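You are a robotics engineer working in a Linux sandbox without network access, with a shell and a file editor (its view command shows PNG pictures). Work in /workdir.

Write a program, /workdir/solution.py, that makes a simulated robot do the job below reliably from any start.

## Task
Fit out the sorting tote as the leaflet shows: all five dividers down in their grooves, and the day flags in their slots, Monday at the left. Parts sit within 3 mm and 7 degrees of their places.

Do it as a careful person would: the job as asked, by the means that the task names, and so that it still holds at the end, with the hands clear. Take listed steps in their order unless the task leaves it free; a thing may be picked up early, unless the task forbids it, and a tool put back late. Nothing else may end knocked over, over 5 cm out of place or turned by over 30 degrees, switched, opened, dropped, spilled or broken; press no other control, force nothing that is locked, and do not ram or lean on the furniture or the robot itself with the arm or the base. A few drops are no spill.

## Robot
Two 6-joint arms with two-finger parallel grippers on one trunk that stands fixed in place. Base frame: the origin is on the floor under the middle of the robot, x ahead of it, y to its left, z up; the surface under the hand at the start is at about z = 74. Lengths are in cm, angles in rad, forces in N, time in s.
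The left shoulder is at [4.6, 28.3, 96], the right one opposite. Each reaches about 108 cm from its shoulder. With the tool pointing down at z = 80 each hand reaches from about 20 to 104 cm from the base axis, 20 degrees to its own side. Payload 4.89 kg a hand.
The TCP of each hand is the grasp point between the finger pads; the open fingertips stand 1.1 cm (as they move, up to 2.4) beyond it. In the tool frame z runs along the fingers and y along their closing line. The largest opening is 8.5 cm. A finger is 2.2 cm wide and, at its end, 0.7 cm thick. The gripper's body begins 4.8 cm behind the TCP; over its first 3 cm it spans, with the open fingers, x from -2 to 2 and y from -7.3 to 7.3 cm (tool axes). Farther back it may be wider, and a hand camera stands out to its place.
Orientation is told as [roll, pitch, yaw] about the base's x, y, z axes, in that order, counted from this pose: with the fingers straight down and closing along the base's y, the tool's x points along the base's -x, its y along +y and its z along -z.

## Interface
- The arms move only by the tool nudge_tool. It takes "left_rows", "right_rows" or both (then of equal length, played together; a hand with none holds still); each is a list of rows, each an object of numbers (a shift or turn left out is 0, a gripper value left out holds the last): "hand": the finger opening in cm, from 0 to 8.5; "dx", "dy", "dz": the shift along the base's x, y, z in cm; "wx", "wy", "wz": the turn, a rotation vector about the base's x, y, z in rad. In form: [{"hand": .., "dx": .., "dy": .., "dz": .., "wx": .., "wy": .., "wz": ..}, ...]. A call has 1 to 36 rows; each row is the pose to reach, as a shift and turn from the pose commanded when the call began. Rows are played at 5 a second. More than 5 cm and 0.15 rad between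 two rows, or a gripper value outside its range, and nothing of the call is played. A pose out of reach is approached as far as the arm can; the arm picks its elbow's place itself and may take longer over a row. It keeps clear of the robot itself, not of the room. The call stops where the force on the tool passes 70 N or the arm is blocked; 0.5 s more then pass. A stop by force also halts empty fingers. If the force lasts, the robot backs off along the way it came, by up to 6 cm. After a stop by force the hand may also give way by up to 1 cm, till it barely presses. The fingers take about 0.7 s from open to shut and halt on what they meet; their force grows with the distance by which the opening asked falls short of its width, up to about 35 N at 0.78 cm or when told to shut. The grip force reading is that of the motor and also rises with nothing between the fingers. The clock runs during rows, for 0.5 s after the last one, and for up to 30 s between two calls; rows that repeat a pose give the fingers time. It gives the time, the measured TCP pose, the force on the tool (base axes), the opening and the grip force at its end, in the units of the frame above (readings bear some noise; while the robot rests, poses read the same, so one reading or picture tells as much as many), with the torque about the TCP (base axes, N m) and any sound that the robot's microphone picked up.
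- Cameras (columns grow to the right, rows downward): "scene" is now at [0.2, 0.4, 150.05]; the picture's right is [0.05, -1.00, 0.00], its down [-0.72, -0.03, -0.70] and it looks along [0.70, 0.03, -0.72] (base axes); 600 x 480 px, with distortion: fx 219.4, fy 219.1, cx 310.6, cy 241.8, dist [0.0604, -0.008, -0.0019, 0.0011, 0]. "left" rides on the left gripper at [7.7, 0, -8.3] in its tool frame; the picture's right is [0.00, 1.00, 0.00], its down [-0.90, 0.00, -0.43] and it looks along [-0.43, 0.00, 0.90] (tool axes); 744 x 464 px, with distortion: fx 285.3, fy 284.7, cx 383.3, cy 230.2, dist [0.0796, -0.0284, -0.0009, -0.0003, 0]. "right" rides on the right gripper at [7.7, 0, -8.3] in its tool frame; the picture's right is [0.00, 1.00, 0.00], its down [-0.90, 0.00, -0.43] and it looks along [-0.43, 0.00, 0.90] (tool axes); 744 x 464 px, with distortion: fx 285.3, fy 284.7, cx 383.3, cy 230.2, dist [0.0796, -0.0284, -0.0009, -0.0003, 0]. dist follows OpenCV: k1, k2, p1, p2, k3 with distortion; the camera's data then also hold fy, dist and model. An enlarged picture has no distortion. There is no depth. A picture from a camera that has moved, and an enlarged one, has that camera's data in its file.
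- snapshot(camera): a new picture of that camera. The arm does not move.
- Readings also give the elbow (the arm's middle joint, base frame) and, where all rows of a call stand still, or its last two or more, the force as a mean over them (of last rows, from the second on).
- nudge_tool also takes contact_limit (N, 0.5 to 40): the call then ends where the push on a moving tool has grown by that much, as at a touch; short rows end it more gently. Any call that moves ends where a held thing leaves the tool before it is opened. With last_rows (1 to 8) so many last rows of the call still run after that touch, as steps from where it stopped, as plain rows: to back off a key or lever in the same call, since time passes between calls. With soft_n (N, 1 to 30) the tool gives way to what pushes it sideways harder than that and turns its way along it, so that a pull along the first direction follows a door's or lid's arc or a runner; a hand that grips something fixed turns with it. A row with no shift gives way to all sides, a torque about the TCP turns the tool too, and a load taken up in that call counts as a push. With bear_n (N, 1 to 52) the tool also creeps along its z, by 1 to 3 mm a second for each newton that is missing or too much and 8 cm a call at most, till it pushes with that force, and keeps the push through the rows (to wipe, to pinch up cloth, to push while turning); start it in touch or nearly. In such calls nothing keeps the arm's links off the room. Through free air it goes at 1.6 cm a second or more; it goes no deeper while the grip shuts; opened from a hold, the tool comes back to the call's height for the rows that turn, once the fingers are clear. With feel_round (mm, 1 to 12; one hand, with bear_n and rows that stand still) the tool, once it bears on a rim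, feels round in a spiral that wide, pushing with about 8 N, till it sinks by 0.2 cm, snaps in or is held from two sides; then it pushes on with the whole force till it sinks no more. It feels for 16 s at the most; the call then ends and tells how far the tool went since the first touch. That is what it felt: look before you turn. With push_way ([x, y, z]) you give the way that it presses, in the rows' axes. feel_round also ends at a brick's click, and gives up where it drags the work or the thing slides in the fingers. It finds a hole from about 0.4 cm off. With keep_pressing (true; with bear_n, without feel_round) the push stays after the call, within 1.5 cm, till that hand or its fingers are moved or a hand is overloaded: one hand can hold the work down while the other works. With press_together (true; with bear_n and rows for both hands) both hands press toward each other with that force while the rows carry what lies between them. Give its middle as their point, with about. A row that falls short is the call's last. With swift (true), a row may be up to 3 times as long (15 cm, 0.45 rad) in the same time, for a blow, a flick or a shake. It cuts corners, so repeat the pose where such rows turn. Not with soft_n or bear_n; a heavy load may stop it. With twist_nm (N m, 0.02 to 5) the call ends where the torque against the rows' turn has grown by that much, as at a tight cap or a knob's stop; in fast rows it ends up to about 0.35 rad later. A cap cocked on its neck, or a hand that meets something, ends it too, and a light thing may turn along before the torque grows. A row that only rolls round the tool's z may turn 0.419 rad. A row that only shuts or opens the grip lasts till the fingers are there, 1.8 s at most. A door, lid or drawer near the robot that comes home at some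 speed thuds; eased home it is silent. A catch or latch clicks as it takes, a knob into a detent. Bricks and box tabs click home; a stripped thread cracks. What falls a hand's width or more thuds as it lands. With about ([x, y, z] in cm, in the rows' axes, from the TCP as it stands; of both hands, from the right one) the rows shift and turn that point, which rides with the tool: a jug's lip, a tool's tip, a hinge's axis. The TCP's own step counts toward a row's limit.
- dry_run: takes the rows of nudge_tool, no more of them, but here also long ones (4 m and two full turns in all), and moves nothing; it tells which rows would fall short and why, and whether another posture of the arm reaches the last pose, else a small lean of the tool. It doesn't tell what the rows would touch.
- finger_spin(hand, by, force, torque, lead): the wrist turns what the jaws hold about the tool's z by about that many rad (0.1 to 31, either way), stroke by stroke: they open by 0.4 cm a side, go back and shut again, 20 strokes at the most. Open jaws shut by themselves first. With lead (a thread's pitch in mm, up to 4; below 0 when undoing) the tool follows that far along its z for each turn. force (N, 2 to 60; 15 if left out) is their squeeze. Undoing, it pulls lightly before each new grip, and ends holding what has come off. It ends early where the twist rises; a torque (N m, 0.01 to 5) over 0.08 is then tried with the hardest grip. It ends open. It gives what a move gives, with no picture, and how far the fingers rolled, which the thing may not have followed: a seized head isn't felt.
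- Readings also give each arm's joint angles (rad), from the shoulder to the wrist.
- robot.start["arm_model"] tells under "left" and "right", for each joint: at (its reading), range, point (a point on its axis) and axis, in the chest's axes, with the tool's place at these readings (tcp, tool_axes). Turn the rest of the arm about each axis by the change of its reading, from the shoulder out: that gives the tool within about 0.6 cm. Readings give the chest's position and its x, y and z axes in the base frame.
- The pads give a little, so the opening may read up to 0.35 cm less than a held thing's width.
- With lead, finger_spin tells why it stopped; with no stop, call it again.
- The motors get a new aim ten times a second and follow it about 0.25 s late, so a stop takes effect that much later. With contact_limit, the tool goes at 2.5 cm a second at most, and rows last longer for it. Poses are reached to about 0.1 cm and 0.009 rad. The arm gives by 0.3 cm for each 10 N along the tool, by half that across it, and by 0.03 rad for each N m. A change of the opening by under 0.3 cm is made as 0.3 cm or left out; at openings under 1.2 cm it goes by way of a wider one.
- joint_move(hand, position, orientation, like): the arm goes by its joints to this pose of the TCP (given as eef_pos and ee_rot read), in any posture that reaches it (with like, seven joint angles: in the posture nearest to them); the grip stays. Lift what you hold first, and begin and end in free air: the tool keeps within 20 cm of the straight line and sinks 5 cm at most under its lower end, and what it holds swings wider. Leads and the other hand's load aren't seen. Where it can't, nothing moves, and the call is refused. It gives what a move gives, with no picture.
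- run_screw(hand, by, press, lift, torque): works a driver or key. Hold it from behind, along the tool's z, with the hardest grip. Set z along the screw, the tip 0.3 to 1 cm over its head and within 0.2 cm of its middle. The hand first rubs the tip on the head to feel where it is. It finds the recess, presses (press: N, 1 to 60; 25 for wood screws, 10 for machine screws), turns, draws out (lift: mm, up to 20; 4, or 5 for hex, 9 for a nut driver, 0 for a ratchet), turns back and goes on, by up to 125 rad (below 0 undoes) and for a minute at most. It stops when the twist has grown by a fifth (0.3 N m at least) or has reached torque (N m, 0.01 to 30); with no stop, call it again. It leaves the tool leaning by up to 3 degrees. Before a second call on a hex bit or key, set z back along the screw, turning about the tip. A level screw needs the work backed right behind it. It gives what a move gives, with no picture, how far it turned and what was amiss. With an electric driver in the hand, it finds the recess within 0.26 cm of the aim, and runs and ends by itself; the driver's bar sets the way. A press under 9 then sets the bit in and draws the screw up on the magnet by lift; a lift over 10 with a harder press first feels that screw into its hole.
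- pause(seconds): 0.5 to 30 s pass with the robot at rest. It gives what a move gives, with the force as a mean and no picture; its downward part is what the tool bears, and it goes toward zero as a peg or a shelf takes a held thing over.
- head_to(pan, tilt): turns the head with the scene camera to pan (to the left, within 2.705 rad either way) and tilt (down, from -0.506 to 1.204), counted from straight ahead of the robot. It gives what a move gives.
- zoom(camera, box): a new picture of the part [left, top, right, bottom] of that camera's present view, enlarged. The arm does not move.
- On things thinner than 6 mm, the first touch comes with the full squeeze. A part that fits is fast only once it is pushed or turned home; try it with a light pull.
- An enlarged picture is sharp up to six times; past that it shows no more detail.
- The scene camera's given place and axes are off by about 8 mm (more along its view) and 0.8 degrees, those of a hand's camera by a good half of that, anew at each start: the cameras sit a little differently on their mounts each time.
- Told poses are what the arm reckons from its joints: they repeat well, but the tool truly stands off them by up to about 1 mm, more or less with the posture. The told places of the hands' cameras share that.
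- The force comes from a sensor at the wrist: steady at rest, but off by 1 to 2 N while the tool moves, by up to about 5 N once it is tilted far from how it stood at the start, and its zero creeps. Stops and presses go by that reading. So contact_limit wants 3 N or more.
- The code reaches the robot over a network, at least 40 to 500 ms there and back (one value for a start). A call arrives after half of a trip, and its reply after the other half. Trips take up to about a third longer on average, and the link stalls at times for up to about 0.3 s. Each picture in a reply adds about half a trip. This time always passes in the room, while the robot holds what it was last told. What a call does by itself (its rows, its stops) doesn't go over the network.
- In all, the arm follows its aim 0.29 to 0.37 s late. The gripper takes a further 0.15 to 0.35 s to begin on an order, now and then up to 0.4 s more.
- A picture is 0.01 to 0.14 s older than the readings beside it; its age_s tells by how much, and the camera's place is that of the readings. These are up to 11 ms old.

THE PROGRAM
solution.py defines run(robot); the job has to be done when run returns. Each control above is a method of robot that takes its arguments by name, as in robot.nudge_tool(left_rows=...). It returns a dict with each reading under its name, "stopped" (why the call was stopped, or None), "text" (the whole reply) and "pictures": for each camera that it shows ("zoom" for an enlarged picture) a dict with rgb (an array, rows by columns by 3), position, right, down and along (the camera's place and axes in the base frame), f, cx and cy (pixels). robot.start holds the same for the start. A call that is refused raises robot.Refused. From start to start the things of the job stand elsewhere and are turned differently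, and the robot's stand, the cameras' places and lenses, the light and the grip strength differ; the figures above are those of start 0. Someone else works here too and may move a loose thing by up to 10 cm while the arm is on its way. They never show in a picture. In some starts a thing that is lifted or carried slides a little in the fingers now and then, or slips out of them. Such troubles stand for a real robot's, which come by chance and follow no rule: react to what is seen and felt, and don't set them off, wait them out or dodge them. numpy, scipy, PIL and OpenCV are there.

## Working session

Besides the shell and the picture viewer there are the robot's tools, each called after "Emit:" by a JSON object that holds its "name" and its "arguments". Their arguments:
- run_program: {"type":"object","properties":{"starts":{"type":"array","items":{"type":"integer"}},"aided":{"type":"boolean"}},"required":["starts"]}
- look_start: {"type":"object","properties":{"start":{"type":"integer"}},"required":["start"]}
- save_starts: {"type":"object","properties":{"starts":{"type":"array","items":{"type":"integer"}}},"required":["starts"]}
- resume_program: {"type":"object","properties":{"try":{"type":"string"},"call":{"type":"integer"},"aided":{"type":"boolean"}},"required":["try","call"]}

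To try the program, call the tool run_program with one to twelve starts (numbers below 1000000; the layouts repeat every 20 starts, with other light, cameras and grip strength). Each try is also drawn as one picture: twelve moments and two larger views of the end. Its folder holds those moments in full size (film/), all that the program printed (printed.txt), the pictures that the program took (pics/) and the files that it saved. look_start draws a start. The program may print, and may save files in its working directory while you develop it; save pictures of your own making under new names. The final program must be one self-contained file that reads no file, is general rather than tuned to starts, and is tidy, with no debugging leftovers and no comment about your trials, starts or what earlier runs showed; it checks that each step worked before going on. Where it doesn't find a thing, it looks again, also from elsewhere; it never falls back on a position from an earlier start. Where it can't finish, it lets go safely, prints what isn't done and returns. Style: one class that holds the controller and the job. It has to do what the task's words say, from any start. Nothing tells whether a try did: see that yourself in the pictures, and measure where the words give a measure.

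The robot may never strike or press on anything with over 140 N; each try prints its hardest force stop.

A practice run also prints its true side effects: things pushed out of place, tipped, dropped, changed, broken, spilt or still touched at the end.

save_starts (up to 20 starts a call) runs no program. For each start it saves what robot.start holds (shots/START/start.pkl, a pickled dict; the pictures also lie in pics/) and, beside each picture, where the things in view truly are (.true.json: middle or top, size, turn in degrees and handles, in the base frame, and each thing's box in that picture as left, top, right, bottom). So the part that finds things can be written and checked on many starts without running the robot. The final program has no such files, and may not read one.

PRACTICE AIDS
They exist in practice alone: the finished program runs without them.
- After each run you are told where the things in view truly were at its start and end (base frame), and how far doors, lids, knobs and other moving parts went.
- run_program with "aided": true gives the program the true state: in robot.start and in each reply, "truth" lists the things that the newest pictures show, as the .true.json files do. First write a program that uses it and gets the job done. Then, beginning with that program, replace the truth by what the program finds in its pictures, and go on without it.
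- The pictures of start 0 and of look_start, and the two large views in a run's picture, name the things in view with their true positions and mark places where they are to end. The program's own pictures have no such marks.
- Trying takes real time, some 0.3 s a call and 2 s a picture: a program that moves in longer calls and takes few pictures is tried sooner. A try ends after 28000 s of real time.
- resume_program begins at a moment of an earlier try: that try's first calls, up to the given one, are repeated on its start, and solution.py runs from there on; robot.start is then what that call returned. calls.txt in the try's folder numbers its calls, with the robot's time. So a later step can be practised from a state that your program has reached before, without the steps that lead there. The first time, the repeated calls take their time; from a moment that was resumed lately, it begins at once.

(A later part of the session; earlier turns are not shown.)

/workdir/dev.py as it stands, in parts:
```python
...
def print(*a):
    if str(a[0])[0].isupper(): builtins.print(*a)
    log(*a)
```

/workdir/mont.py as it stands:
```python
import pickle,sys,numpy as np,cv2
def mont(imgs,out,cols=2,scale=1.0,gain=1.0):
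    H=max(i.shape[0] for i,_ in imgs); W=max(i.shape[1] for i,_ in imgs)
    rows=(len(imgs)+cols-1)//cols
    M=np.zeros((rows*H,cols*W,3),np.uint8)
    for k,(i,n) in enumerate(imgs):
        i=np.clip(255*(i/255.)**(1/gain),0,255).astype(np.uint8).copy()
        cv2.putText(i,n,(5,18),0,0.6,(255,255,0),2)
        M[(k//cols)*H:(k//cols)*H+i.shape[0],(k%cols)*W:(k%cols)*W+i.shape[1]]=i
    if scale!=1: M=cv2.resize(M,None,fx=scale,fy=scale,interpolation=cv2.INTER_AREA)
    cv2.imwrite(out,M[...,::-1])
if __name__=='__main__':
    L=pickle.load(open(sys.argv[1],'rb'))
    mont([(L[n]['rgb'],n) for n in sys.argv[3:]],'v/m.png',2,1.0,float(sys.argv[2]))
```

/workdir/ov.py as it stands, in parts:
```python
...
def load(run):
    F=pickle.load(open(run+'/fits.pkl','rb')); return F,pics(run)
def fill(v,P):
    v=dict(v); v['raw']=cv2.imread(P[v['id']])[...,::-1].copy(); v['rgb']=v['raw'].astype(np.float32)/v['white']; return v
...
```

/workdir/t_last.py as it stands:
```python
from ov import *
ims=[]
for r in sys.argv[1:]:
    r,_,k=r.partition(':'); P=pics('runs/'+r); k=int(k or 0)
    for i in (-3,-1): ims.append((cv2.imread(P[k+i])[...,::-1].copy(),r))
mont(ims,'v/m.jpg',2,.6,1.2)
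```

View /workdir/v/m.jpg

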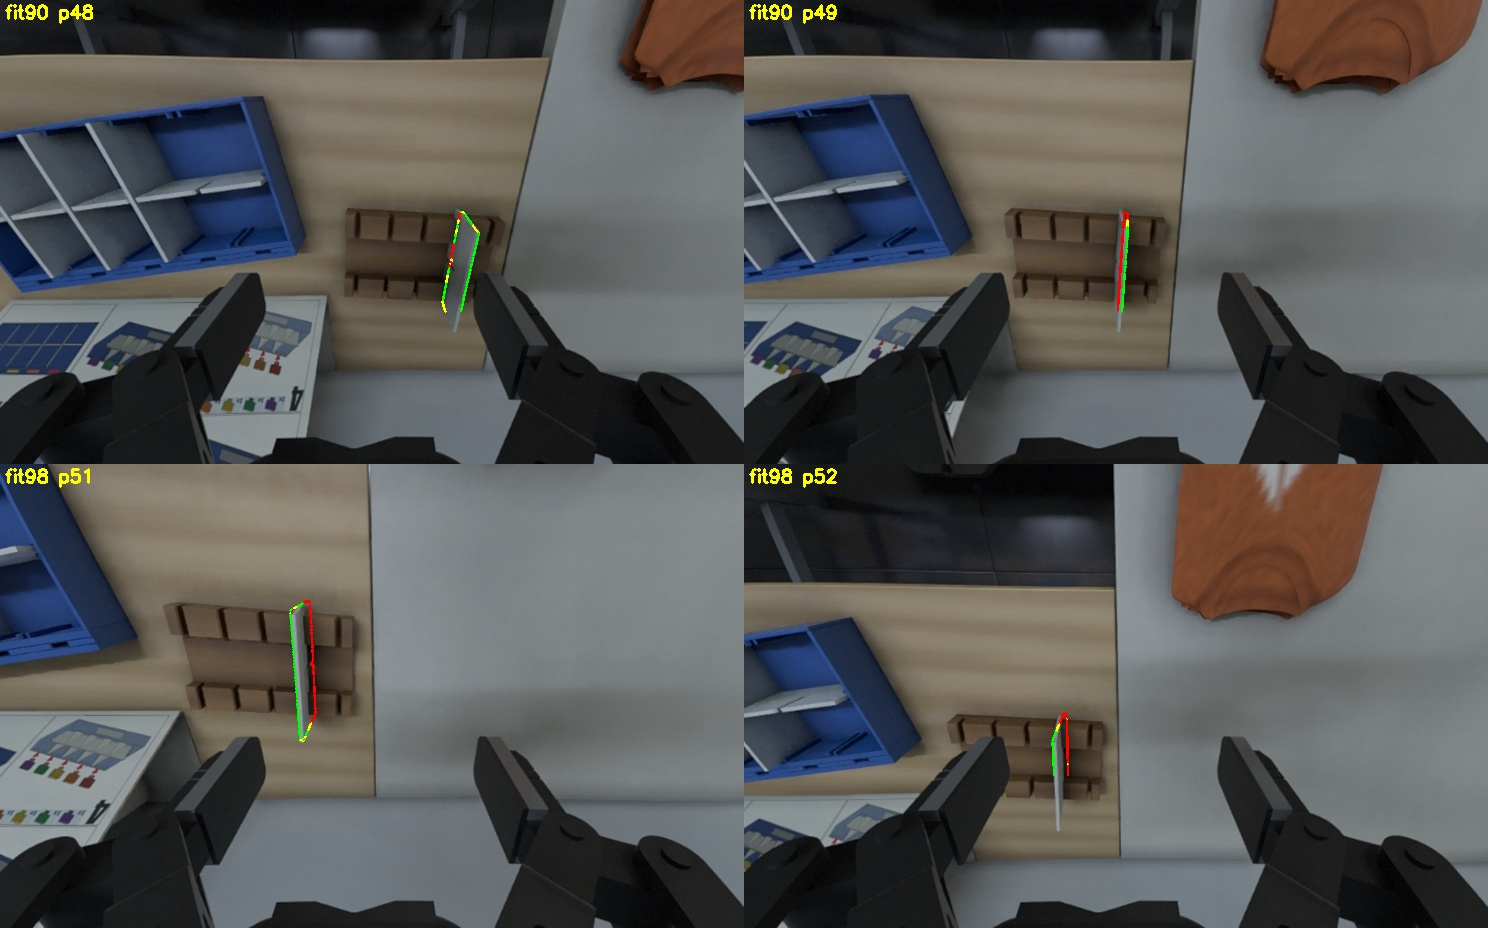

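```bash
cd /workdir; for f in $(ls runs/*/log.txt runs/00*/printed.txt 2>/dev/null); do grep -n -B3 "STOP.*\(left\|held\|slip\|lost\|gone\)" $f | grep "^[0-9]*[-:]  #" | tail -2 | cut -c1-175 | sed "s|^|$(echo $f | cut -d/ -f2) |"; done | head -70
```

```text
006_start0 278:  #145 t278.9 l n16 d(-0.00,-0.00,-3.60)  cl12 -> [67.3, 1.62, 80.19] [-0.002, 0.002, -0.028] F[0.0, 0.0, 1.2] T[0.0, 0.0, 0.03] gap0.4 STOP stopped in row 16 (left hand):
006_start0 331:  #173 t324.1 l n16 d(-0.00,0.00,-3.60)  cl12 -> [67.26, 7.79, 80.16] [0.004, -0.004, -0.019] F[0.3, 0.1, 1.5] T[-0.01, 0.07, 0.03] gap0.4 STOP stopped in row 16 (left han
006_start1 542:  #258 t474.0 l n16 d(-0.00,-0.00,-3.60)  cl12 -> [59.61, 14.78, 81.53] [-0.003, 0.033, -0.039] F[0.0, -0.7, -0.2] T[0.1, 0.07, 0.0] gap0.39 STOP stopped in row 11 (left h
006_start1 573:  #269 t493.5 l n16 d(-0.00,-0.00,-3.60)  cl12 -> [59.82, 14.75, 81.93] [-0.009, 0.213, -0.031] F[0.0, -0.6, -0.8] T[0.08, 0.07, 0.0] gap0.39 STOP stopped in row 10 (left 
007_start1 235:  #134 t262.4 l n17 d(-0.00,-0.00,-3.60)  cl12 -> [61.9, 8.64, 80.11] [0.002, -0.004, -0.107] F[0.1, -0.8, 1.3] T[0.11, 0.08, 0.01] gap0.39 STOP stopped in row 17 (left ha
007_start1 292:  #162 t309.8 l n16 d(-0.00,-0.00,-3.60)  cl12 -> [62.32, 14.84, 80.09] [-0.005, -0.002, -0.101] F[-0.3, -0.1, 1.7] T[0.04, 0.01, 0.01] gap0.39 STOP stopped in row 16 (lef
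007_start10 183:  #106 t237.2 l n16 d(0.00,0.00,-3.60)  cl12 -> [63.49, -9.72, 80.17] [0.0, 0.003, -0.016] F[0.2, -0.8, 0.7] T[0.11, -0.01, 0.0] gap0.39 STOP stopped in row 16 (left hand)
007_start10 240:  #134 t290.1 l n16 d(0.00,0.00,-3.60)  cl12 -> [63.32, -3.47, 80.21] [-0.004, 0.0, -0.014] F[0.3, -0.7, 0.7] T[0.08, 0.03, -0.01] gap0.39 STOP stopped in row 16 (left han
007_start11 247:  #136 t256.0 l n16 d(0.00,-0.00,-3.60)  cl12 -> [66.43, 6.79, 80.14] [-0.002, -0.002, 0.147] F[-0.2, 0.1, 1.1] T[-0.01, -0.12, 0.02] gap0.41 STOP stopped in row 16 (left 
007_start11 304:  #164 t301.2 l n16 d(0.00,-0.00,-3.60)  cl12 -> [65.26, 12.85, 80.17] [0.0, 0.0, 0.152] F[-0.4, 0.0, 1.4] T[-0.02, 0.08, 0.04] gap0.41 STOP stopped in row 16 (left hand):
007_start12 244:  #135 t274.5 l n17 d(0.00,-0.00,-3.60)  cl12 -> [54.13, 6.28, 80.15] [0.002, -0.002, 0.092] F[0.3, 0.7, 1.4] T[-0.09, 0.09, 0.01] gap0.41 STOP stopped in row 17 (left han
007_start12 298:  #163 t324.6 l n16 d(0.00,-0.00,-3.60)  cl12 -> [53.07, 12.44, 80.49] [-0.004, -0.111, 0.101] F[-0.4, 0.9, 1.3] T[-0.12, -0.08, -0.01] gap0.41 STOP stopped in row 16 (lef
007_start3 251:  #145 t255.2 l n16 d(0.00,-0.00,-3.60)  cl12 -> [61.36, 2.0, 80.15] [0.002, 0.005, 0.009] F[-0.3, 0.5, 0.4] T[-0.11, -0.11, -0.01] gap0.4 STOP stopped in row 16 (left han
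007_start3 307:  #173 t297.9 l n16 d(0.00,-0.00,-3.60)  cl12 -> [60.96, 8.19, 80.17] [0.0, -0.001, 0.014] F[0.0, -0.6, 1.1] T[0.05, 0.07, 0.02] gap0.4 STOP stopped in row 16 (left hand):
007_start4 196-  #103 t213.0 l n10 d(-0.01,0.09,-0.51)  cl10 -> [58.12, 1.14, 83.86] [0.017, 0.897, -1.466] F[-0.5, 1.0, 4.3] T[-0.63, 0.04, -0.07] gap0.39  
007_start4 199:  #104 t214.9 l n7 d(0.00,-0.05,-1.15)  cl7 -> [58.12, 1.06, 83.55] [0.021, 0.873, -1.464] F[-0.8, -0.4, 0.6] T[-0.18, 0.06, -0.11] gap0.39 STOP stopped in row 5 (left han
007_start5 236:  #134 t277.5 l n16 d(0.00,-0.00,-3.60)  cl12 -> [52.8, 8.98, 80.15] [-0.002, -0.003, 0.031] F[0.4, -0.2, 0.4] T[0.07, 0.03, 0.03] gap0.4 STOP stopped in row 16 (left hand
007_start5 291:  #162 t328.5 l n16 d(0.00,-0.00,-3.60)  cl12 -> [52.39, 15.15, 80.17] [-0.002, -0.002, 0.035] F[0.1, -0.9, 0.2] T[0.16, 0.03, 0.04] gap0.4 STOP stopped in row 16 (left ha
007_start6 236:  #134 t268.9 l n16 d(0.00,0.00,-3.60)  cl12 -> [65.34, -7.52, 80.17] [-0.002, -0.002, -0.162] F[0.4, 0.0, 3.1] T[0.04, 0.13, 0.01] gap0.39 STOP stopped in row 16 (left ha
007_start6 290:  #162 t317.0 l n16 d(0.00,0.00,-3.60)  cl12 -> [66.06, -1.38, 80.12] [0.0, 0.005, -0.154] F[0.2, 0.2, 1.9] T[0.02, 0.03, 0.03] gap0.39 STOP stopped in row 16 (left hand):
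007_start7 321-  #179 t313.3 r n7 d(-13.12,0.00,0.00)  cl -> [66.32, -31.08, 88.44] [-0.004, 0.0, 1.508] F[0.3, -0.2, -0.3] T[0.04, 0.06, 0.0] gap0.82  
007_start7 323:  #180 t315.5 r n17 d(0.01,37.13,0.01)  cl -> [66.35, -15.86, 88.41] [-0.001, 0.003, 1.438] F[0.1, -1.0, -0.9] T[0.17, 0.01, -0.02] gap0.0 STOP stopped in row 8 (right han
007_start8 249:  #141 t270.3 l n16 d(0.00,-0.00,-3.60)  cl12 -> [61.62, -3.03, 80.21] [0.0, -0.005, -0.044] F[0.2, 0.1, 0.5] T[-0.03, -0.03, 0.03] gap0.42 STOP stopped in row 16 (left ha
007_start8 304:  #169 t317.2 l n17 d(0.00,-0.00,-3.60)  cl12 -> [61.76, 3.16, 80.19] [0.002, -0.014, -0.037] F[-0.4, 0.0, 1.5] T[-0.02, -0.11, 0.02] gap0.42 STOP stopped in row 17 (left 
007_start9 239:  #133 t243.3 l n17 d(-0.00,-0.00,-3.60)  cl12 -> [55.59, 7.78, 80.15] [0.0, 0.005, 0.145] F[0.4, -0.3, 1.4] T[0.01, 0.07, 0.05] gap0.39 STOP stopped in row 17 (left hand)
007_start9 296:  #161 t288.2 l n17 d(-0.00,-0.00,-3.60)  cl12 -> [54.48, 13.91, 80.13] [0.0, -0.002, 0.15] F[0.2, 0.2, 0.8] T[-0.01, -0.07, 0.02] gap0.39 STOP stopped in row 17 (left han
010_start14 79-  #49 t123.3 l n16 d(-0.00,0.00,-3.60)  cl12 -> [61.55, -12.03, 80.74] [0.0, 0.009, -1.599] F[-0.2, 0.4, 1.2] T[-0.08, 0.0, 0.01] gap0.41 STOP  the force on the tool change
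010_start14 82:  #50 t126.0 l n13 d(0.00,0.00,5.70)  cl -> [61.54, -12.03, 85.52] [0.0, 0.007, -1.599] F[-0.2, -0.3, 0.3] T[0.05, -0.02, -0.01] gap0.0 STOP  the held thing left the tool; 
010_start16 228-  #119 t257.7 l n1 d(0.00,0.00,0.00) 0.0 cl -> [72.05, 26.65, 80.54] [-0.002, -0.002, 0.148] F[0.1, 0.2, 0.4] T[-0.01, 0.02, 0.04] gap0.41  
010_start16 229:  #120 t260.0 l n9 d(0.00,0.00,9.00)  cl -> [71.99, 26.64, 89.19] [-0.002, -0.002, 0.148] F[0.0, 0.3, 0.5] T[-0.05, 0.04, -0.02] gap0.0 STOP  the held thing left the tool;
010_start3 203-  #117 t214.8 l n1 d(0.00,0.00,0.00) 0.0 cl -> [67.65, 21.52, 80.58] [-0.002, 0.005, -0.047] F[0.0, 0.1, 0.3] T[-0.03, -0.01, 0.02] gap0.4  
010_start3 204:  #118 t216.9 l n9 d(0.00,0.00,9.00)  cl -> [67.68, 21.53, 89.56] [-0.002, 0.003, -0.047] F[-0.1, -0.2, 0.3] T[0.02, -0.01, -0.01] gap0.0 STOP  the held thing left the too
010_start9 63-  #37 t81.4 l n1 d(0.00,0.00,0.00) 0.0 cl -> [67.82, 44.61, 80.67] [-0.002, 0.002, -0.072] F[-0.2, 0.1, 0.4] T[-0.03, 0.01, 0.02] gap0.39  
010_start9 64:  #38 t83.1 l n9 d(0.00,0.00,9.00)  cl -> [67.86, 44.63, 87.48] [-0.002, 0.0, -0.072] F[-0.3, 0.4, -0.6] T[-0.04, -0.01, 0.0] gap0.0 STOP  the held thing left the tool; the
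012_start12 186-  #133 t273.4 l n1 d(0.00,0.00,0.00) 0.0 cl -> [64.9, 43.81, 80.67] [-0.002, -0.002, -0.07] F[-0.7, 0.0, 0.4] T[-0.01, -0.08, -0.01] gap0.41  
012_start12 188:  #134 t275.6 l n8 d(0.00,-0.00,8.12)  cl -> [64.93, 43.75, 88.75] [-0.002, -0.004, -0.07] F[-0.2, 0.3, 0.2] T[-0.05, -0.01, -0.01] gap0.0 STOP  the held thing left the to
012_start16 350-  #212 t439.9 l n1 d(0.00,0.00,0.00) 0.0 cl -> [71.02, 30.62, 80.56] [0.0, -0.002, 0.152] F[0.2, 0.2, 0.7] T[-0.01, 0.03, 0.01] gap0.41  
012_start16 352:  #213 t442.0 l n8 d(-0.00,0.00,7.96)  cl -> [70.98, 30.6, 88.25] [0.001, 0.005, 0.152] F[0.0, 0.2, 0.8] T[-0.04, 0.04, -0.02] gap0.0 STOP  the held thing left the tool; t
012_start6 231-  #159 t321.7 l n1 d(0.00,0.00,0.00) 0.0 cl -> [70.97, 15.43, 80.53] [-0.017, 0.002, -0.005] F[0.3, 0.9, 2.3] T[0.0, 0.03, 0.03] gap0.39  
012_start6 233:  #160 t323.6 l n8 d(0.00,0.00,7.95)  cl -> [70.97, 15.44, 87.81] [-0.017, 0.0, -0.007] F[0.3, 0.0, 0.3] T[-0.01, 0.04, -0.03] gap0.0 STOP  the held thing left the tool; t
012_start7 559-  #290 t527.8 l n1 d(0.00,0.00,0.00) 0.0 cl -> [73.03, 22.97, 80.49] [-0.003, 0.004, -0.007] F[0.2, 0.4, 0.0] T[-0.07, 0.0, 0.0] gap0.41  
012_start7 561:  #291 t529.5 l n8 d(0.00,-0.00,7.93)  cl -> [73.04, 22.99, 87.94] [-0.003, 0.004, -0.007] F[-0.1, 0.6, -0.3] T[-0.1, 0.0, -0.03] gap0.0 STOP  the held thing left the tool
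015_start18 331:  #165 t328.3 l n8 d(-0.00,0.00,7.90)  cl -> [67.2, 25.97, 88.47] [0.0, 0.003, 0.002] F[-0.1, 0.1, 0.0] T[0.0, -0.03, -0.01] gap0.0 STOP  the held thing left the tool; the
017_start16 406-  #193 t434.4 l n7 d(-7.94,-0.00,0.00)  cl -> [63.54, 30.55, 88.56] [-0.01, 0.002, 0.148] F[0.5, 0.3, -0.3] T[-0.02, 0.07, 0.0] gap0.41  
017_start16 408:  #194 t436.2 l n10 d(0.03,-12.31,-0.00)  cl -> [63.59, 23.26, 88.54] [0.002, 0.002, -0.052] F[0.5, 0.1, 0.5] T[-0.02, 0.07, -0.01] gap0.0 STOP  the held thing left the to
017_start3 125:  #68 t144.3 l n9 d(-0.00,-10.80,0.02)  cl -> [61.66, 20.03, 88.51] [0.006, 0.003, -0.009] F[-0.2, 0.1, 0.2] T[-0.03, -0.02, 0.0] gap0.0 STOP  the held thing left the tool
017_start3 250:  #135 t271.6 l n7 d(0.00,0.00,7.91)  cl -> [67.71, 21.52, 88.16] [-0.002, 0.004, -0.04] F[-0.1, -0.6, -0.3] T[0.05, 0.0, 0.0] gap0.0 STOP  the held thing left the tool; t
```

```bash
cd /workdir; python3 t_sl.py 017_start12:2 017_start12:4 017_start2:4 017_start16:2 017_start16:5; cp v/m.jpg v/plan.jpg; python3 t_last.py 017_start12 017_start2 017_start16
```

```text
017_start12:2 0.1 None
017_start12:4 0.1 None
017_start2:4 0.2 (array([0.  , 0.  , 2.87]), array([0.8, 0. , 0. ]), np.float64(0.0), np.float64(0.0))
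017_start16:2 3.7 (array([0.  , 0.  , 5.29]), array([-2.83,  1.  ,  0.  ]), np.float64(0.0), np.float64(1.5))
017_start16:5 7.3 None
```

View /workdir/v/plan.jpg

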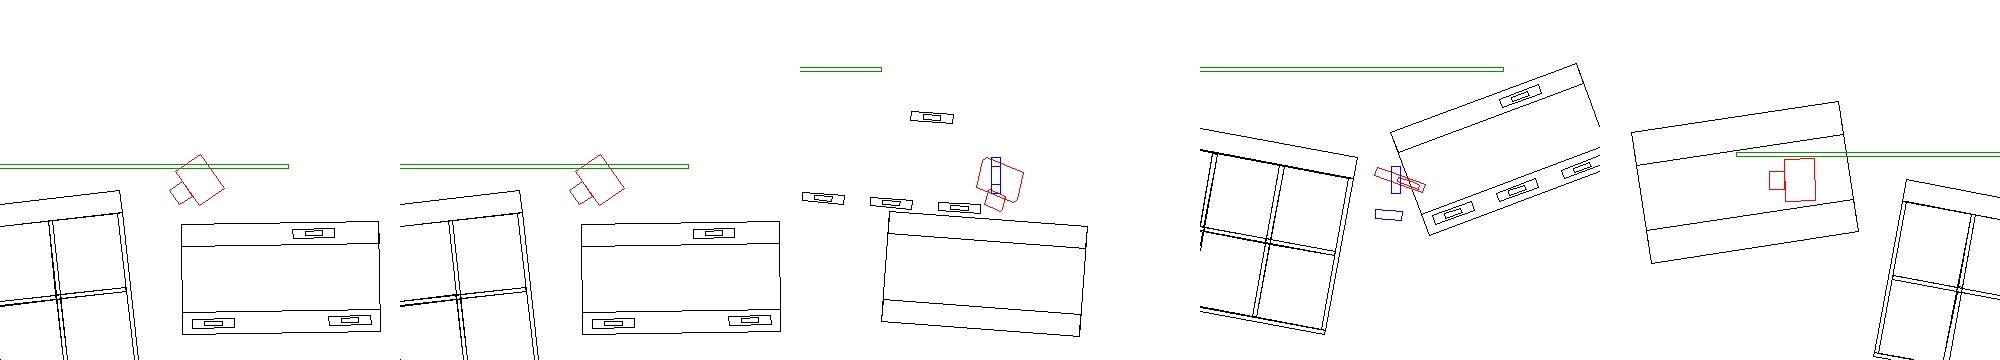

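View /workdir/v/m.jpg

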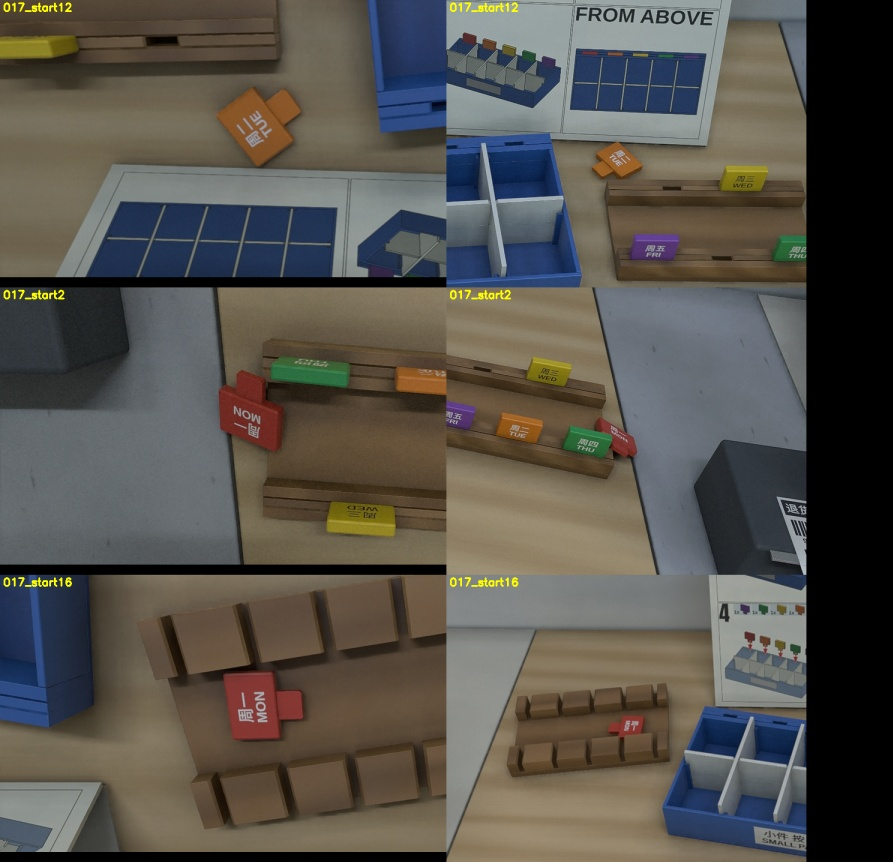

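```bash
cd /workdir; python3 - <<'E'
import json,glob,pickle,numpy as np
for s in range(0,20):
    for f in glob.glob(f'shots/{s}/pics/000_scene.true.json'):
        T=json.load(open(f)); T=T if isinstance(T,list) else T.get('things',T)
        L=[t for t in T if t['name']=='leaflet']; B=[t for t in T if t['name']=='sorting tote']
        if L and B:
            if s<1: print(L[0])
            print(s,np.round(np.subtract(L[0]['centre'],B[0]['centre']),1),L[0]['yaw'],B[0]['yaw'],end=' | ')
E
echo; f=runs/017_start2/log.txt; n=$(grep -n "> install short divider 4" $f | cut -d: -f1); tail -n +$n $f | grep "fit.*flag" | awk '$NF>-1' | sed 's/ sp \[.*//; s/ d\[[^]]*\]//' | awk '{for(i=1;i<=NF;i++) if($i=="share" && $(i+1)>0.55) print}' | head -12 | cut -c1-150; grep -n "TRUE sorting" $f | cut -c1-120; grep -n "> drag\|> take \|> hand_over" $f | head -8 | cut -c1-60
```

```text
1 [20.1 -1.7 11.7] -91.0 -95.0 | 2 [19.5 -1.1 11.7] -90.0 -97.0 | 3 [20.9 -8.7 11.7] -89.0 -89.0 | 4 [20.3 -2.4 11.7] -91.0 -84.0 | 5 [23.6 -9.9 11.7] -85.0 -87.0 | 7 [21.8 -1.  11.7] -90.0 -104.0 | 9 [22.2 -2.1 11.7] -90.0 -81.0 | 10 [19.9  1.1 11.7] -91.0 -90.0 | 11 [21.2 -1.  11.7] -90.0 -81.0 | 12 [20.5 -9.9 11.7] -92.0 -84.0 | 13 [21.2 -3.8 11.7] -88.0 -90.0 | 14 [19.5  0.1 11.7] -90.0 -92.0 | 15 [20.   0.3 11.7] -90.0 -92.0 | 16 [22.4 -6.9 11.7] -90.0 -100.0 | 17 [19.7 -5.3 11.7] -91.0 -97.0 | 18 [21.  -5.1 11.7] -89.0 -95.0 | 19 [19.5 -1.8 11.7] -90.0 -89.0 | 
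 fit205 [101, 102] flag red [69.75 -19.40 74.86 | -0.001 0.001 1.477] seen 245 share 0.73 span 1.0
 fit210 [101, 102] flag yellow [69.31 -25.59 74.85 | -0.001 0.000 1.497] seen 261 share 0.78 span 1.0
 fit213 [101, 102] flag yellow [69.30 -25.58 74.85 | -0.001 0.000 1.497] seen 261 share 0.78 span 1.0
 fit215 [101, 102] flag red [69.75 -19.40 74.86 | -0.001 0.001 1.477] seen 245 share 0.73 span 1.0
 fit220 [101, 102] flag purple [61.98 -15.71 74.87 | -0.001 -0.000 1.490] seen 228 share 0.70 span 1.0
 fit226 [101, 102] flag orange [40.17 -44.40 74.90 | -0.000 0.000 1.499] seen 112 share 0.75 span 1.0
 fit227 [101, 102] flag orange [61.54 -21.87 74.87 | -0.002 -0.000 1.495] seen 243 share 0.75 span 1.0
 fit229 [101, 102] flag orange [39.96 -47.12 74.90 | -0.001 0.000 1.494] seen 79 share 0.77 span 0.8
 fit230 [101, 102] flag green [61.11 -28.08 74.85 | -0.002 -0.000 1.509] seen 232 share 0.72 span 1.0
 fit235 [103] flag red [69.74 -19.34 74.85 | -0.002 0.001 1.499] seen 121 share 0.83 span 1.0
 fit238 [105, 106, 107, 108, 109] flag red [61.11 -31.24 76.57 | -2.049 0.318 -1.985] seen 506 share 0.78 span 1.0
 fit248 [105, 106, 107, 108, 109] flag red [60.85 -31.50 76.41 | -2.001 0.377 -1.896] seen 424 share 0.63 span 1.0
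178:    TRUE sorting tote [62.1, 9.4, 76.5] yaw -98.0 tilt 0 [74.0, 79.0] was [62.2, 9.1, 76.5] -97.0
554:    TRUE sorting tote [61.8, 9.4, 76.5] yaw -98.0 tilt 0 [74.0, 79.0] was [62.1, 9.4, 76.5] -98.0
640:    TRUE sorting tote [61.8, 9.9, 76.5] yaw -96.0 tilt 0 [74.0, 79.0] was [61.8, 9.4, 76.5] -98.0
648:    TRUE sorting tote [62.2, 10.8, 80.0] yaw -95.0 tilt 13 [74.0, 85.9] was [61.8, 9.9, 76.5] -96.0
656:    TRUE sorting tote [62.4, 12.6, 83.5] yaw -95.0 tilt 27 [74.0, 93.0] was [62.2, 10.8, 80.0] -95.0
663:    TRUE sorting tote [58.6, 11.1, 76.5] yaw -93.0 tilt 0 [74.0, 79.0] was [62.4, 12.6, 83.5] -95.0
87:> take long divider = True held [-0.02 0.00 -5.78 | 0.000
150:> take short divider 1 = True held [2.06 0.00 -5.78 | 0.
215:> take short divider 2 = True held [2.12 0.00 -5.78 | 0.
292:> drag short divider 2 = None held [2.12 0.00 -5.78 | 0.
357:> take short divider 2 = True held [5.94 3.00 -1.72 | 1.
377:> take short divider 2 = True held [2.09 0.00 -5.79 | 0.
382:> hand_over short divider 2 = True held [2.09 0.00 -5.79
453:> take short divider 3 = True held [2.14 0.00 -5.83 | 0.
```

```bash
cd /workdir; f=runs/017_start16/log.txt; n=$(grep -n "EV drop20" $f | tail -1 | cut -d: -f1); tail -n +$n $f | grep -v "^  #\|reach\|  rel" | sed 's/ sp \[.*//; s/ d\[[^]]*\]//' | awk '/DROPPED/{p=1} p' | awk '{ok=1; for(i=1;i<=NF;i++) if($i=="share" && $(i+1)<0.45) ok=0; if(ok) print}' | head -40 | cut -c1-140
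```

```text
DROPPED
> carry red flag = False held [-0.00 0.00 -4.61 | 0.000 -0.004 0.000]
> bring red flag = False held [-0.00 0.00 -4.61 | 0.000 -0.004 0.000]
> obtain red flag = False held [-0.00 0.00 -4.61 | 0.000 -0.004 0.000]
> put_down  = None 
> put_down  = None 
 fit182 [80] tote blue [62.83 2.06 74.01 | 0.000 0.000 -0.182] seen 189 share 0.99 span 1.0
> find_tote  = obj 
> survey  = list5 
 fit184 [81, 82, 83, 84, 85] flag red [66.34 -18.20 78.31 | -3.133 -0.303 -1.904] seen 384 share 0.48 span 1.0
 fit188 [81, 82, 83, 84, 85] flag red [65.45 -20.01 79.23 | -3.106 0.412 -1.903] seen 567 share 0.70 span 1.0
 fit197 [81, 82, 83, 84, 85] flag red [66.30 -17.94 74.04 | -0.010 -0.405 1.236] seen 700 share 0.87 span 1.0
 fit199 [81, 82, 83, 84, 85] flag red [65.78 -19.58 78.09 | 3.139 0.361 -1.935] seen 394 share 0.50 span 1.0
> survey  = list5 
 fit204 [86, 87, 88, 89, 90] flag red [65.56 -19.96 79.20 | -3.135 0.407 -1.917] seen 542 share 0.67 span 1.0
> find_stray red flag = [65.56 -19.96 79.20 | -3.135 0.407 -1.917] held [-0.00 0.00 -4.61 | 0.000 -0.004 0.000]
EV stray(e1.2,t157/24,z76.2)
> choices red flag = list40 held [-0.00 0.00 -4.61 | 0.000 -0.004 0.000]
> meeting  = None 
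> meeting  = None 
> meeting  = None 
> meeting  = None 
> meeting  = None 
> meeting  = None 
> meeting  = None 
> meeting  = None 
> meeting  = None 
> meeting  = None 
> meeting  = None 
> meeting  = None 
> meeting  = None 
> meeting  = None 
> meeting  = None 
> meeting  = None 
> meeting  = None 
> meeting  = None 
> meeting  = [53.73 1.68 105.00 | 0.000 -1.047 1.571] 
> travel  = True 
    TRUE red day flag [66.0, -18.7, 76.2] yaw -112.0 tilt 23 [73.5, 78.9] was [65.9, -18.6, 76.2] -110.0
> take red flag = True held [-2.17 0.00 -2.15 | 3.142 1.049 3.142]
```

```bash
cd /workdir; f=runs/017_start2/log.txt; sed -n '556,690p' $f | grep -v "reach\|^ fit.*share 0.[0-4]" | sed 's/ sp \[.*//; s/ d\[[^]]*\]//; s/STOP  the force on the tool changed/STOPf/' | cut -c1-170 | tail -62
```

```text
EV stray(e0.1,t7/7,z77.0)
> choices short divider 4 = list90 
  #315 t680.7 l n2 d(0.00,0.00,0.00)  cl -> [48.0, 46.0, 100.0] [-0.002, 0.0, 0.002] F[-0.3, 0.3, -1.2] T[-0.03, -0.06, -0.02] gap8.53  
  #316 t683.0 l n6 d(4.25,0.00,5.00)  cl -> [52.29, 46.0, 104.96] [-0.002, 0.0, 0.002] F[-0.6, -0.2, -0.3] T[0.01, -0.1, -0.03] gap8.53  
  #317 t685.5 l n8 d(-0.01,-10.59,0.01)  cl -> [52.26, 35.39, 105.01] [0.002, 0.0, -0.007] F[-0.2, 0.7, -0.5] T[-0.1, -0.04, -0.03] gap8.53  
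  #318 t688.1 l n8 d(-0.01,-10.58,-0.00)  cl -> [52.2, 24.86, 105.01] [0.135, -0.004, -0.089] F[0.0, -0.2, -0.4] T[0.04, -0.01, -0.02] gap8.53  
  #319 t691.1 l n10 d(8.61,-0.01,-11.00)  cl -> [60.82, 24.86, 94.03] [0.126, -0.002, -0.089] F[-0.5, 0.0, 0.1] T[-0.02, -0.1, -0.02] gap8.53  
  #320 t693.2 l n5 d(0.01,-0.01,-6.29)  cl -> [60.86, 24.85, 87.72] [0.128, -0.002, -0.089] F[-0.1, -0.5, 0.3] T[0.08, -0.07, 0.0] gap8.53  
> travel  = True 
  #321 t695.4 l n3 d(0.05,0.57,-4.46) 2.6 cl -> [60.86, 25.36, 83.26] [0.126, -0.002, -0.089] F[0.4, -0.5, 0.0] T[0.07, 0.04, 0.0] gap2.64  
  #322 t698.3 l n9 d(0.06,0.46,-3.47)  cl6 -> [60.93, 25.84, 79.83] [0.126, 0.0, -0.089] F[0.2, 0.0, 0.1] T[0.0, -0.01, 0.0] gap2.64  
  #323 t704.3 l n1 d(0.00,0.00,0.00) 0.0 cl -> [60.91, 25.82, 79.82] [0.126, 0.005, -0.099] F[-1.8, -0.7, -2.2] T[-0.25, -0.23, -0.38] gap0.96  
    TRUE sorting tote [61.8, 9.9, 76.5] yaw -96.0 tilt 0 [74.0, 79.0] was [61.8, 9.4, 76.5] -98.0
    TRUE long divider [61.0, 10.1, 77.4] yaw -97.0 tilt 0 [74.4, 80.4] was [60.8, 9.4, 77.4] -97.0
    TRUE short divider [60.7, 7.0, 77.4] yaw -6.0 tilt 0 [74.4, 80.4] 
    TRUE short divider [60.0, 0.8, 77.4] yaw -6.0 tilt 0 [74.4, 80.4] 
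    TRUE short divider [61.4, 13.1, 77.4] yaw -6.0 tilt 0 [74.4, 80.4] 
> take short divider 4 = True held [2.16 0.00 -5.83 | 0.000 -0.005 0.000]
EV takel
  #324 t708.5 l n16 d(0.00,0.00,7.00)  cl15 -> [60.93, 25.88, 86.67] [0.145, 0.003, -0.091] F[-0.2, -1.2, -5.4] T[0.43, -0.02, -0.09] gap0.87  
    TRUE sorting tote [62.2, 10.8, 80.0] yaw -95.0 tilt 13 [74.0, 85.9] was [61.8, 9.9, 76.5] -96.0
    TRUE long divider [61.4, 10.7, 80.8] yaw -96.0 tilt 13 [74.5, 87.2] was [61.0, 10.1, 77.4] -97.0
    TRUE short divider [61.1, 7.6, 80.1] yaw -5.0 tilt 13 [77.2, 83.1] 
    TRUE short divider [60.5, 1.6, 78.8] yaw -5.0 tilt 13 [75.8, 81.8] 
    TRUE short divider [63.0, 26.4, 83.9] yaw -5.0 tilt 13 [80.9, 86.9] 
    TRUE short divider [61.7, 13.6, 81.5] yaw -5.0 tilt 13 [78.6, 84.5] 
> recover short divider 4 = left held [2.16 0.00 -5.83 | 0.000 -0.005 0.000]
  #325 t710.7 l n6 d(0.00,0.00,7.22)  cl -> [60.99, 25.88, 93.85] [0.145, 0.005, -0.089] F[-0.2, -0.9, -5.6] T[0.42, 0.02, -0.07] gap1.24  
    TRUE sorting tote [62.4, 12.6, 83.5] yaw -95.0 tilt 27 [74.0, 93.0] was [62.2, 10.8, 80.0] -95.0
    TRUE long divider [61.6, 12.2, 84.3] yaw -96.0 tilt 27 [74.6, 93.9] was [61.4, 10.7, 80.8] -96.0
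    TRUE short divider [61.3, 9.4, 82.9] yaw -5.0 tilt 27 [80.1, 85.7] 
    TRUE short divider [60.7, 3.9, 80.1] yaw -5.0 tilt 27 [77.3, 82.8] 
    TRUE short divider [63.1, 26.7, 91.1] yaw -5.0 tilt 27 [88.3, 93.9] 
    TRUE short divider [61.9, 14.9, 85.7] yaw -5.0 tilt 28 [82.9, 88.5] 
  #326 t713.7 l n10 d(-8.71,-0.01,11.04)  cl -> [52.26, 25.83, 105.08] [0.129, 0.0, -0.087] F[0.6, -0.6, 0.1] T[0.09, 0.07, -0.02] gap0.4  heard: thud
    TRUE sorting tote [58.6, 11.1, 76.5] yaw -93.0 tilt 0 [74.0, 79.0] was [62.4, 12.6, 83.5] -95.0
    TRUE long divider [57.8, 11.1, 77.4] yaw -93.0 tilt 0 [74.4, 80.4] was [61.6, 12.2, 84.3] -96.0
    TRUE short divider [57.6, 8.0, 77.4] yaw -3.0 tilt 0 [74.4, 80.4] 
    TRUE short divider [57.3, 1.9, 77.4] yaw -3.0 tilt 0 [74.4, 80.4] 
    TRUE short divider [54.3, 26.1, 101.8] yaw -5.0 tilt 7 [98.7, 105.0] 
    TRUE short divider [58.0, 14.2, 77.4] yaw -3.0 tilt 0 [74.4, 80.4] 
  #327 t715.5 l n4 d(-0.01,-3.43,-0.02)  cl -> [52.24, 22.4, 105.06] [-0.002, 0.002, -0.002] F[-0.5, 0.8, -0.4] T[-0.12, -0.05, -0.02] gap0.4  
    TRUE short divider [54.3, 22.4, 101.8] yaw 0.0 tilt 1 [98.7, 104.9] 
  #328 t717.3 l n4 d(0.00,-3.44,-0.02)  cl -> [52.23, 18.99, 105.01] [0.002, 0.003, -0.126] F[-0.7, 0.1, -0.5] T[-0.02, -0.08, -0.02] gap0.4  
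    TRUE short divider [54.3, 18.7, 101.8] yaw -7.0 tilt 1 [98.7, 104.8] 
  #329 t720.3 l n10 d(7.59,-0.01,-11.00)  cl -> [59.86, 18.95, 93.99] [0.002, 0.003, -0.126] F[-0.4, -0.4, -1.1] T[0.04, -0.07, 0.0] gap0.4  
    TRUE short divider [61.9, 18.7, 90.7] yaw -7.0 tilt 1 [87.6, 93.8] 
  #330 t722.3 l n5 d(-0.01,0.01,-4.95)  cl -> [59.85, 18.95, 89.06] [0.002, 0.003, -0.126] F[-0.5, 0.2, 0.3] T[-0.01, -0.07, 0.0] gap0.4  
    TRUE short divider [61.9, 18.7, 85.8] yaw -7.0 tilt 1 [82.7, 88.9] 
> travel  = True 
> bring short divider 4 = True held [2.16 0.00 -5.83 | 0.000 -0.005 0.000]
> obtain short divider 4 = left held [2.16 0.00 -5.83 | 0.000 -0.005 0.000]
  #331 t724.5 l n6 d(-0.01,0.01,-2.00)  cl6 -> [59.85, 18.95, 87.08] [0.002, 0.003, -0.126] F[-0.8, 0.5, 0.1] T[-0.06, -0.12, -0.01] gap0.4  
    TRUE short divider [61.9, 18.7, 83.8] yaw -7.0 tilt 1 [80.7, 86.9] 
   rel [0.03 -0.00 6.84 | 0.002 -0.002 0.003] want [0.00 0.00 6.80 | 0.000 0.000 0.000]
 fit202 [94, 95, 96] short grey [61.95 18.69 80.93 | 0.001 -0.008 -0.124] seen 235 share 0.80 span 0.8
> measure  = False 
  #335 t728.3 l n6 d(0.00,0.00,6.95)  cl -> [59.83, 18.95, 94.07] [0.002, 0.003, -0.126] F[-0.3, -0.1, -0.7] T[0.02, -0.04, -0.04] gap0.4  
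  #336 t731.3 l n10 d(-7.59,0.01,10.98)  cl -> [52.2, 18.95, 105.01] [-0.002, 0.009, -0.126] F[0.7, -0.1, -0.7] T[0.01, 0.09, -0.04] gap0.4  
  #337 t733.3 l n5 d(0.01,5.52,-0.00)  cl -> [52.2, 24.51, 104.98] [-0.003, -0.002, -0.003] F[-0.2, -0.3, 0.0] T[0.05, -0.04, -0.02] gap0.4  
    TRUE short divider [54.3, 24.5, 101.7] yaw 0.0 tilt 1 [98.6, 104.8] 
  #338 t735.3 l n5 d(0.01,5.51,0.01)  cl -> [52.28, 30.03, 105.03] [-0.003, -0.002, -0.005] F[-0.7, -0.8, -1.0] T[0.12, -0.11, -0.02] gap0.4  
```

```bash
cd /workdir; python3 - <<'E'
from ov import *
import json
T=json.load(open('shots/1/pics/000_scene.true.json')); T=T if isinstance(T,list) else T.get('things',T)
print([t for t in T if t['name']=='leaflet'])
ims=[]
for r in ['017_start12','017_start16','017_start2','017_start3','017_start7','017_start9']:
    F,P=load('runs/'+r)
    f=[f for f in F if len(f['views'])==1 and f['views'][0]['camera']=='scene' and f['after'][0]['kind']=='tote'][-1]
    v=fill(f['views'][0],P); ims.append((v['raw'],r))
mont(ims,'v/m.jpg',3,.8,1.2)
E
```

```text
[{'name': 'leaflet', 'centre': [85.0, 3.4, 88.2], 'size': [42.0, 15.5, 28.3], 'yaw': -91.0, 'tilt': 0, 'foot_top_z': [74.0, 102.3], 'box': [260, 143, 376, 226]}]
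```

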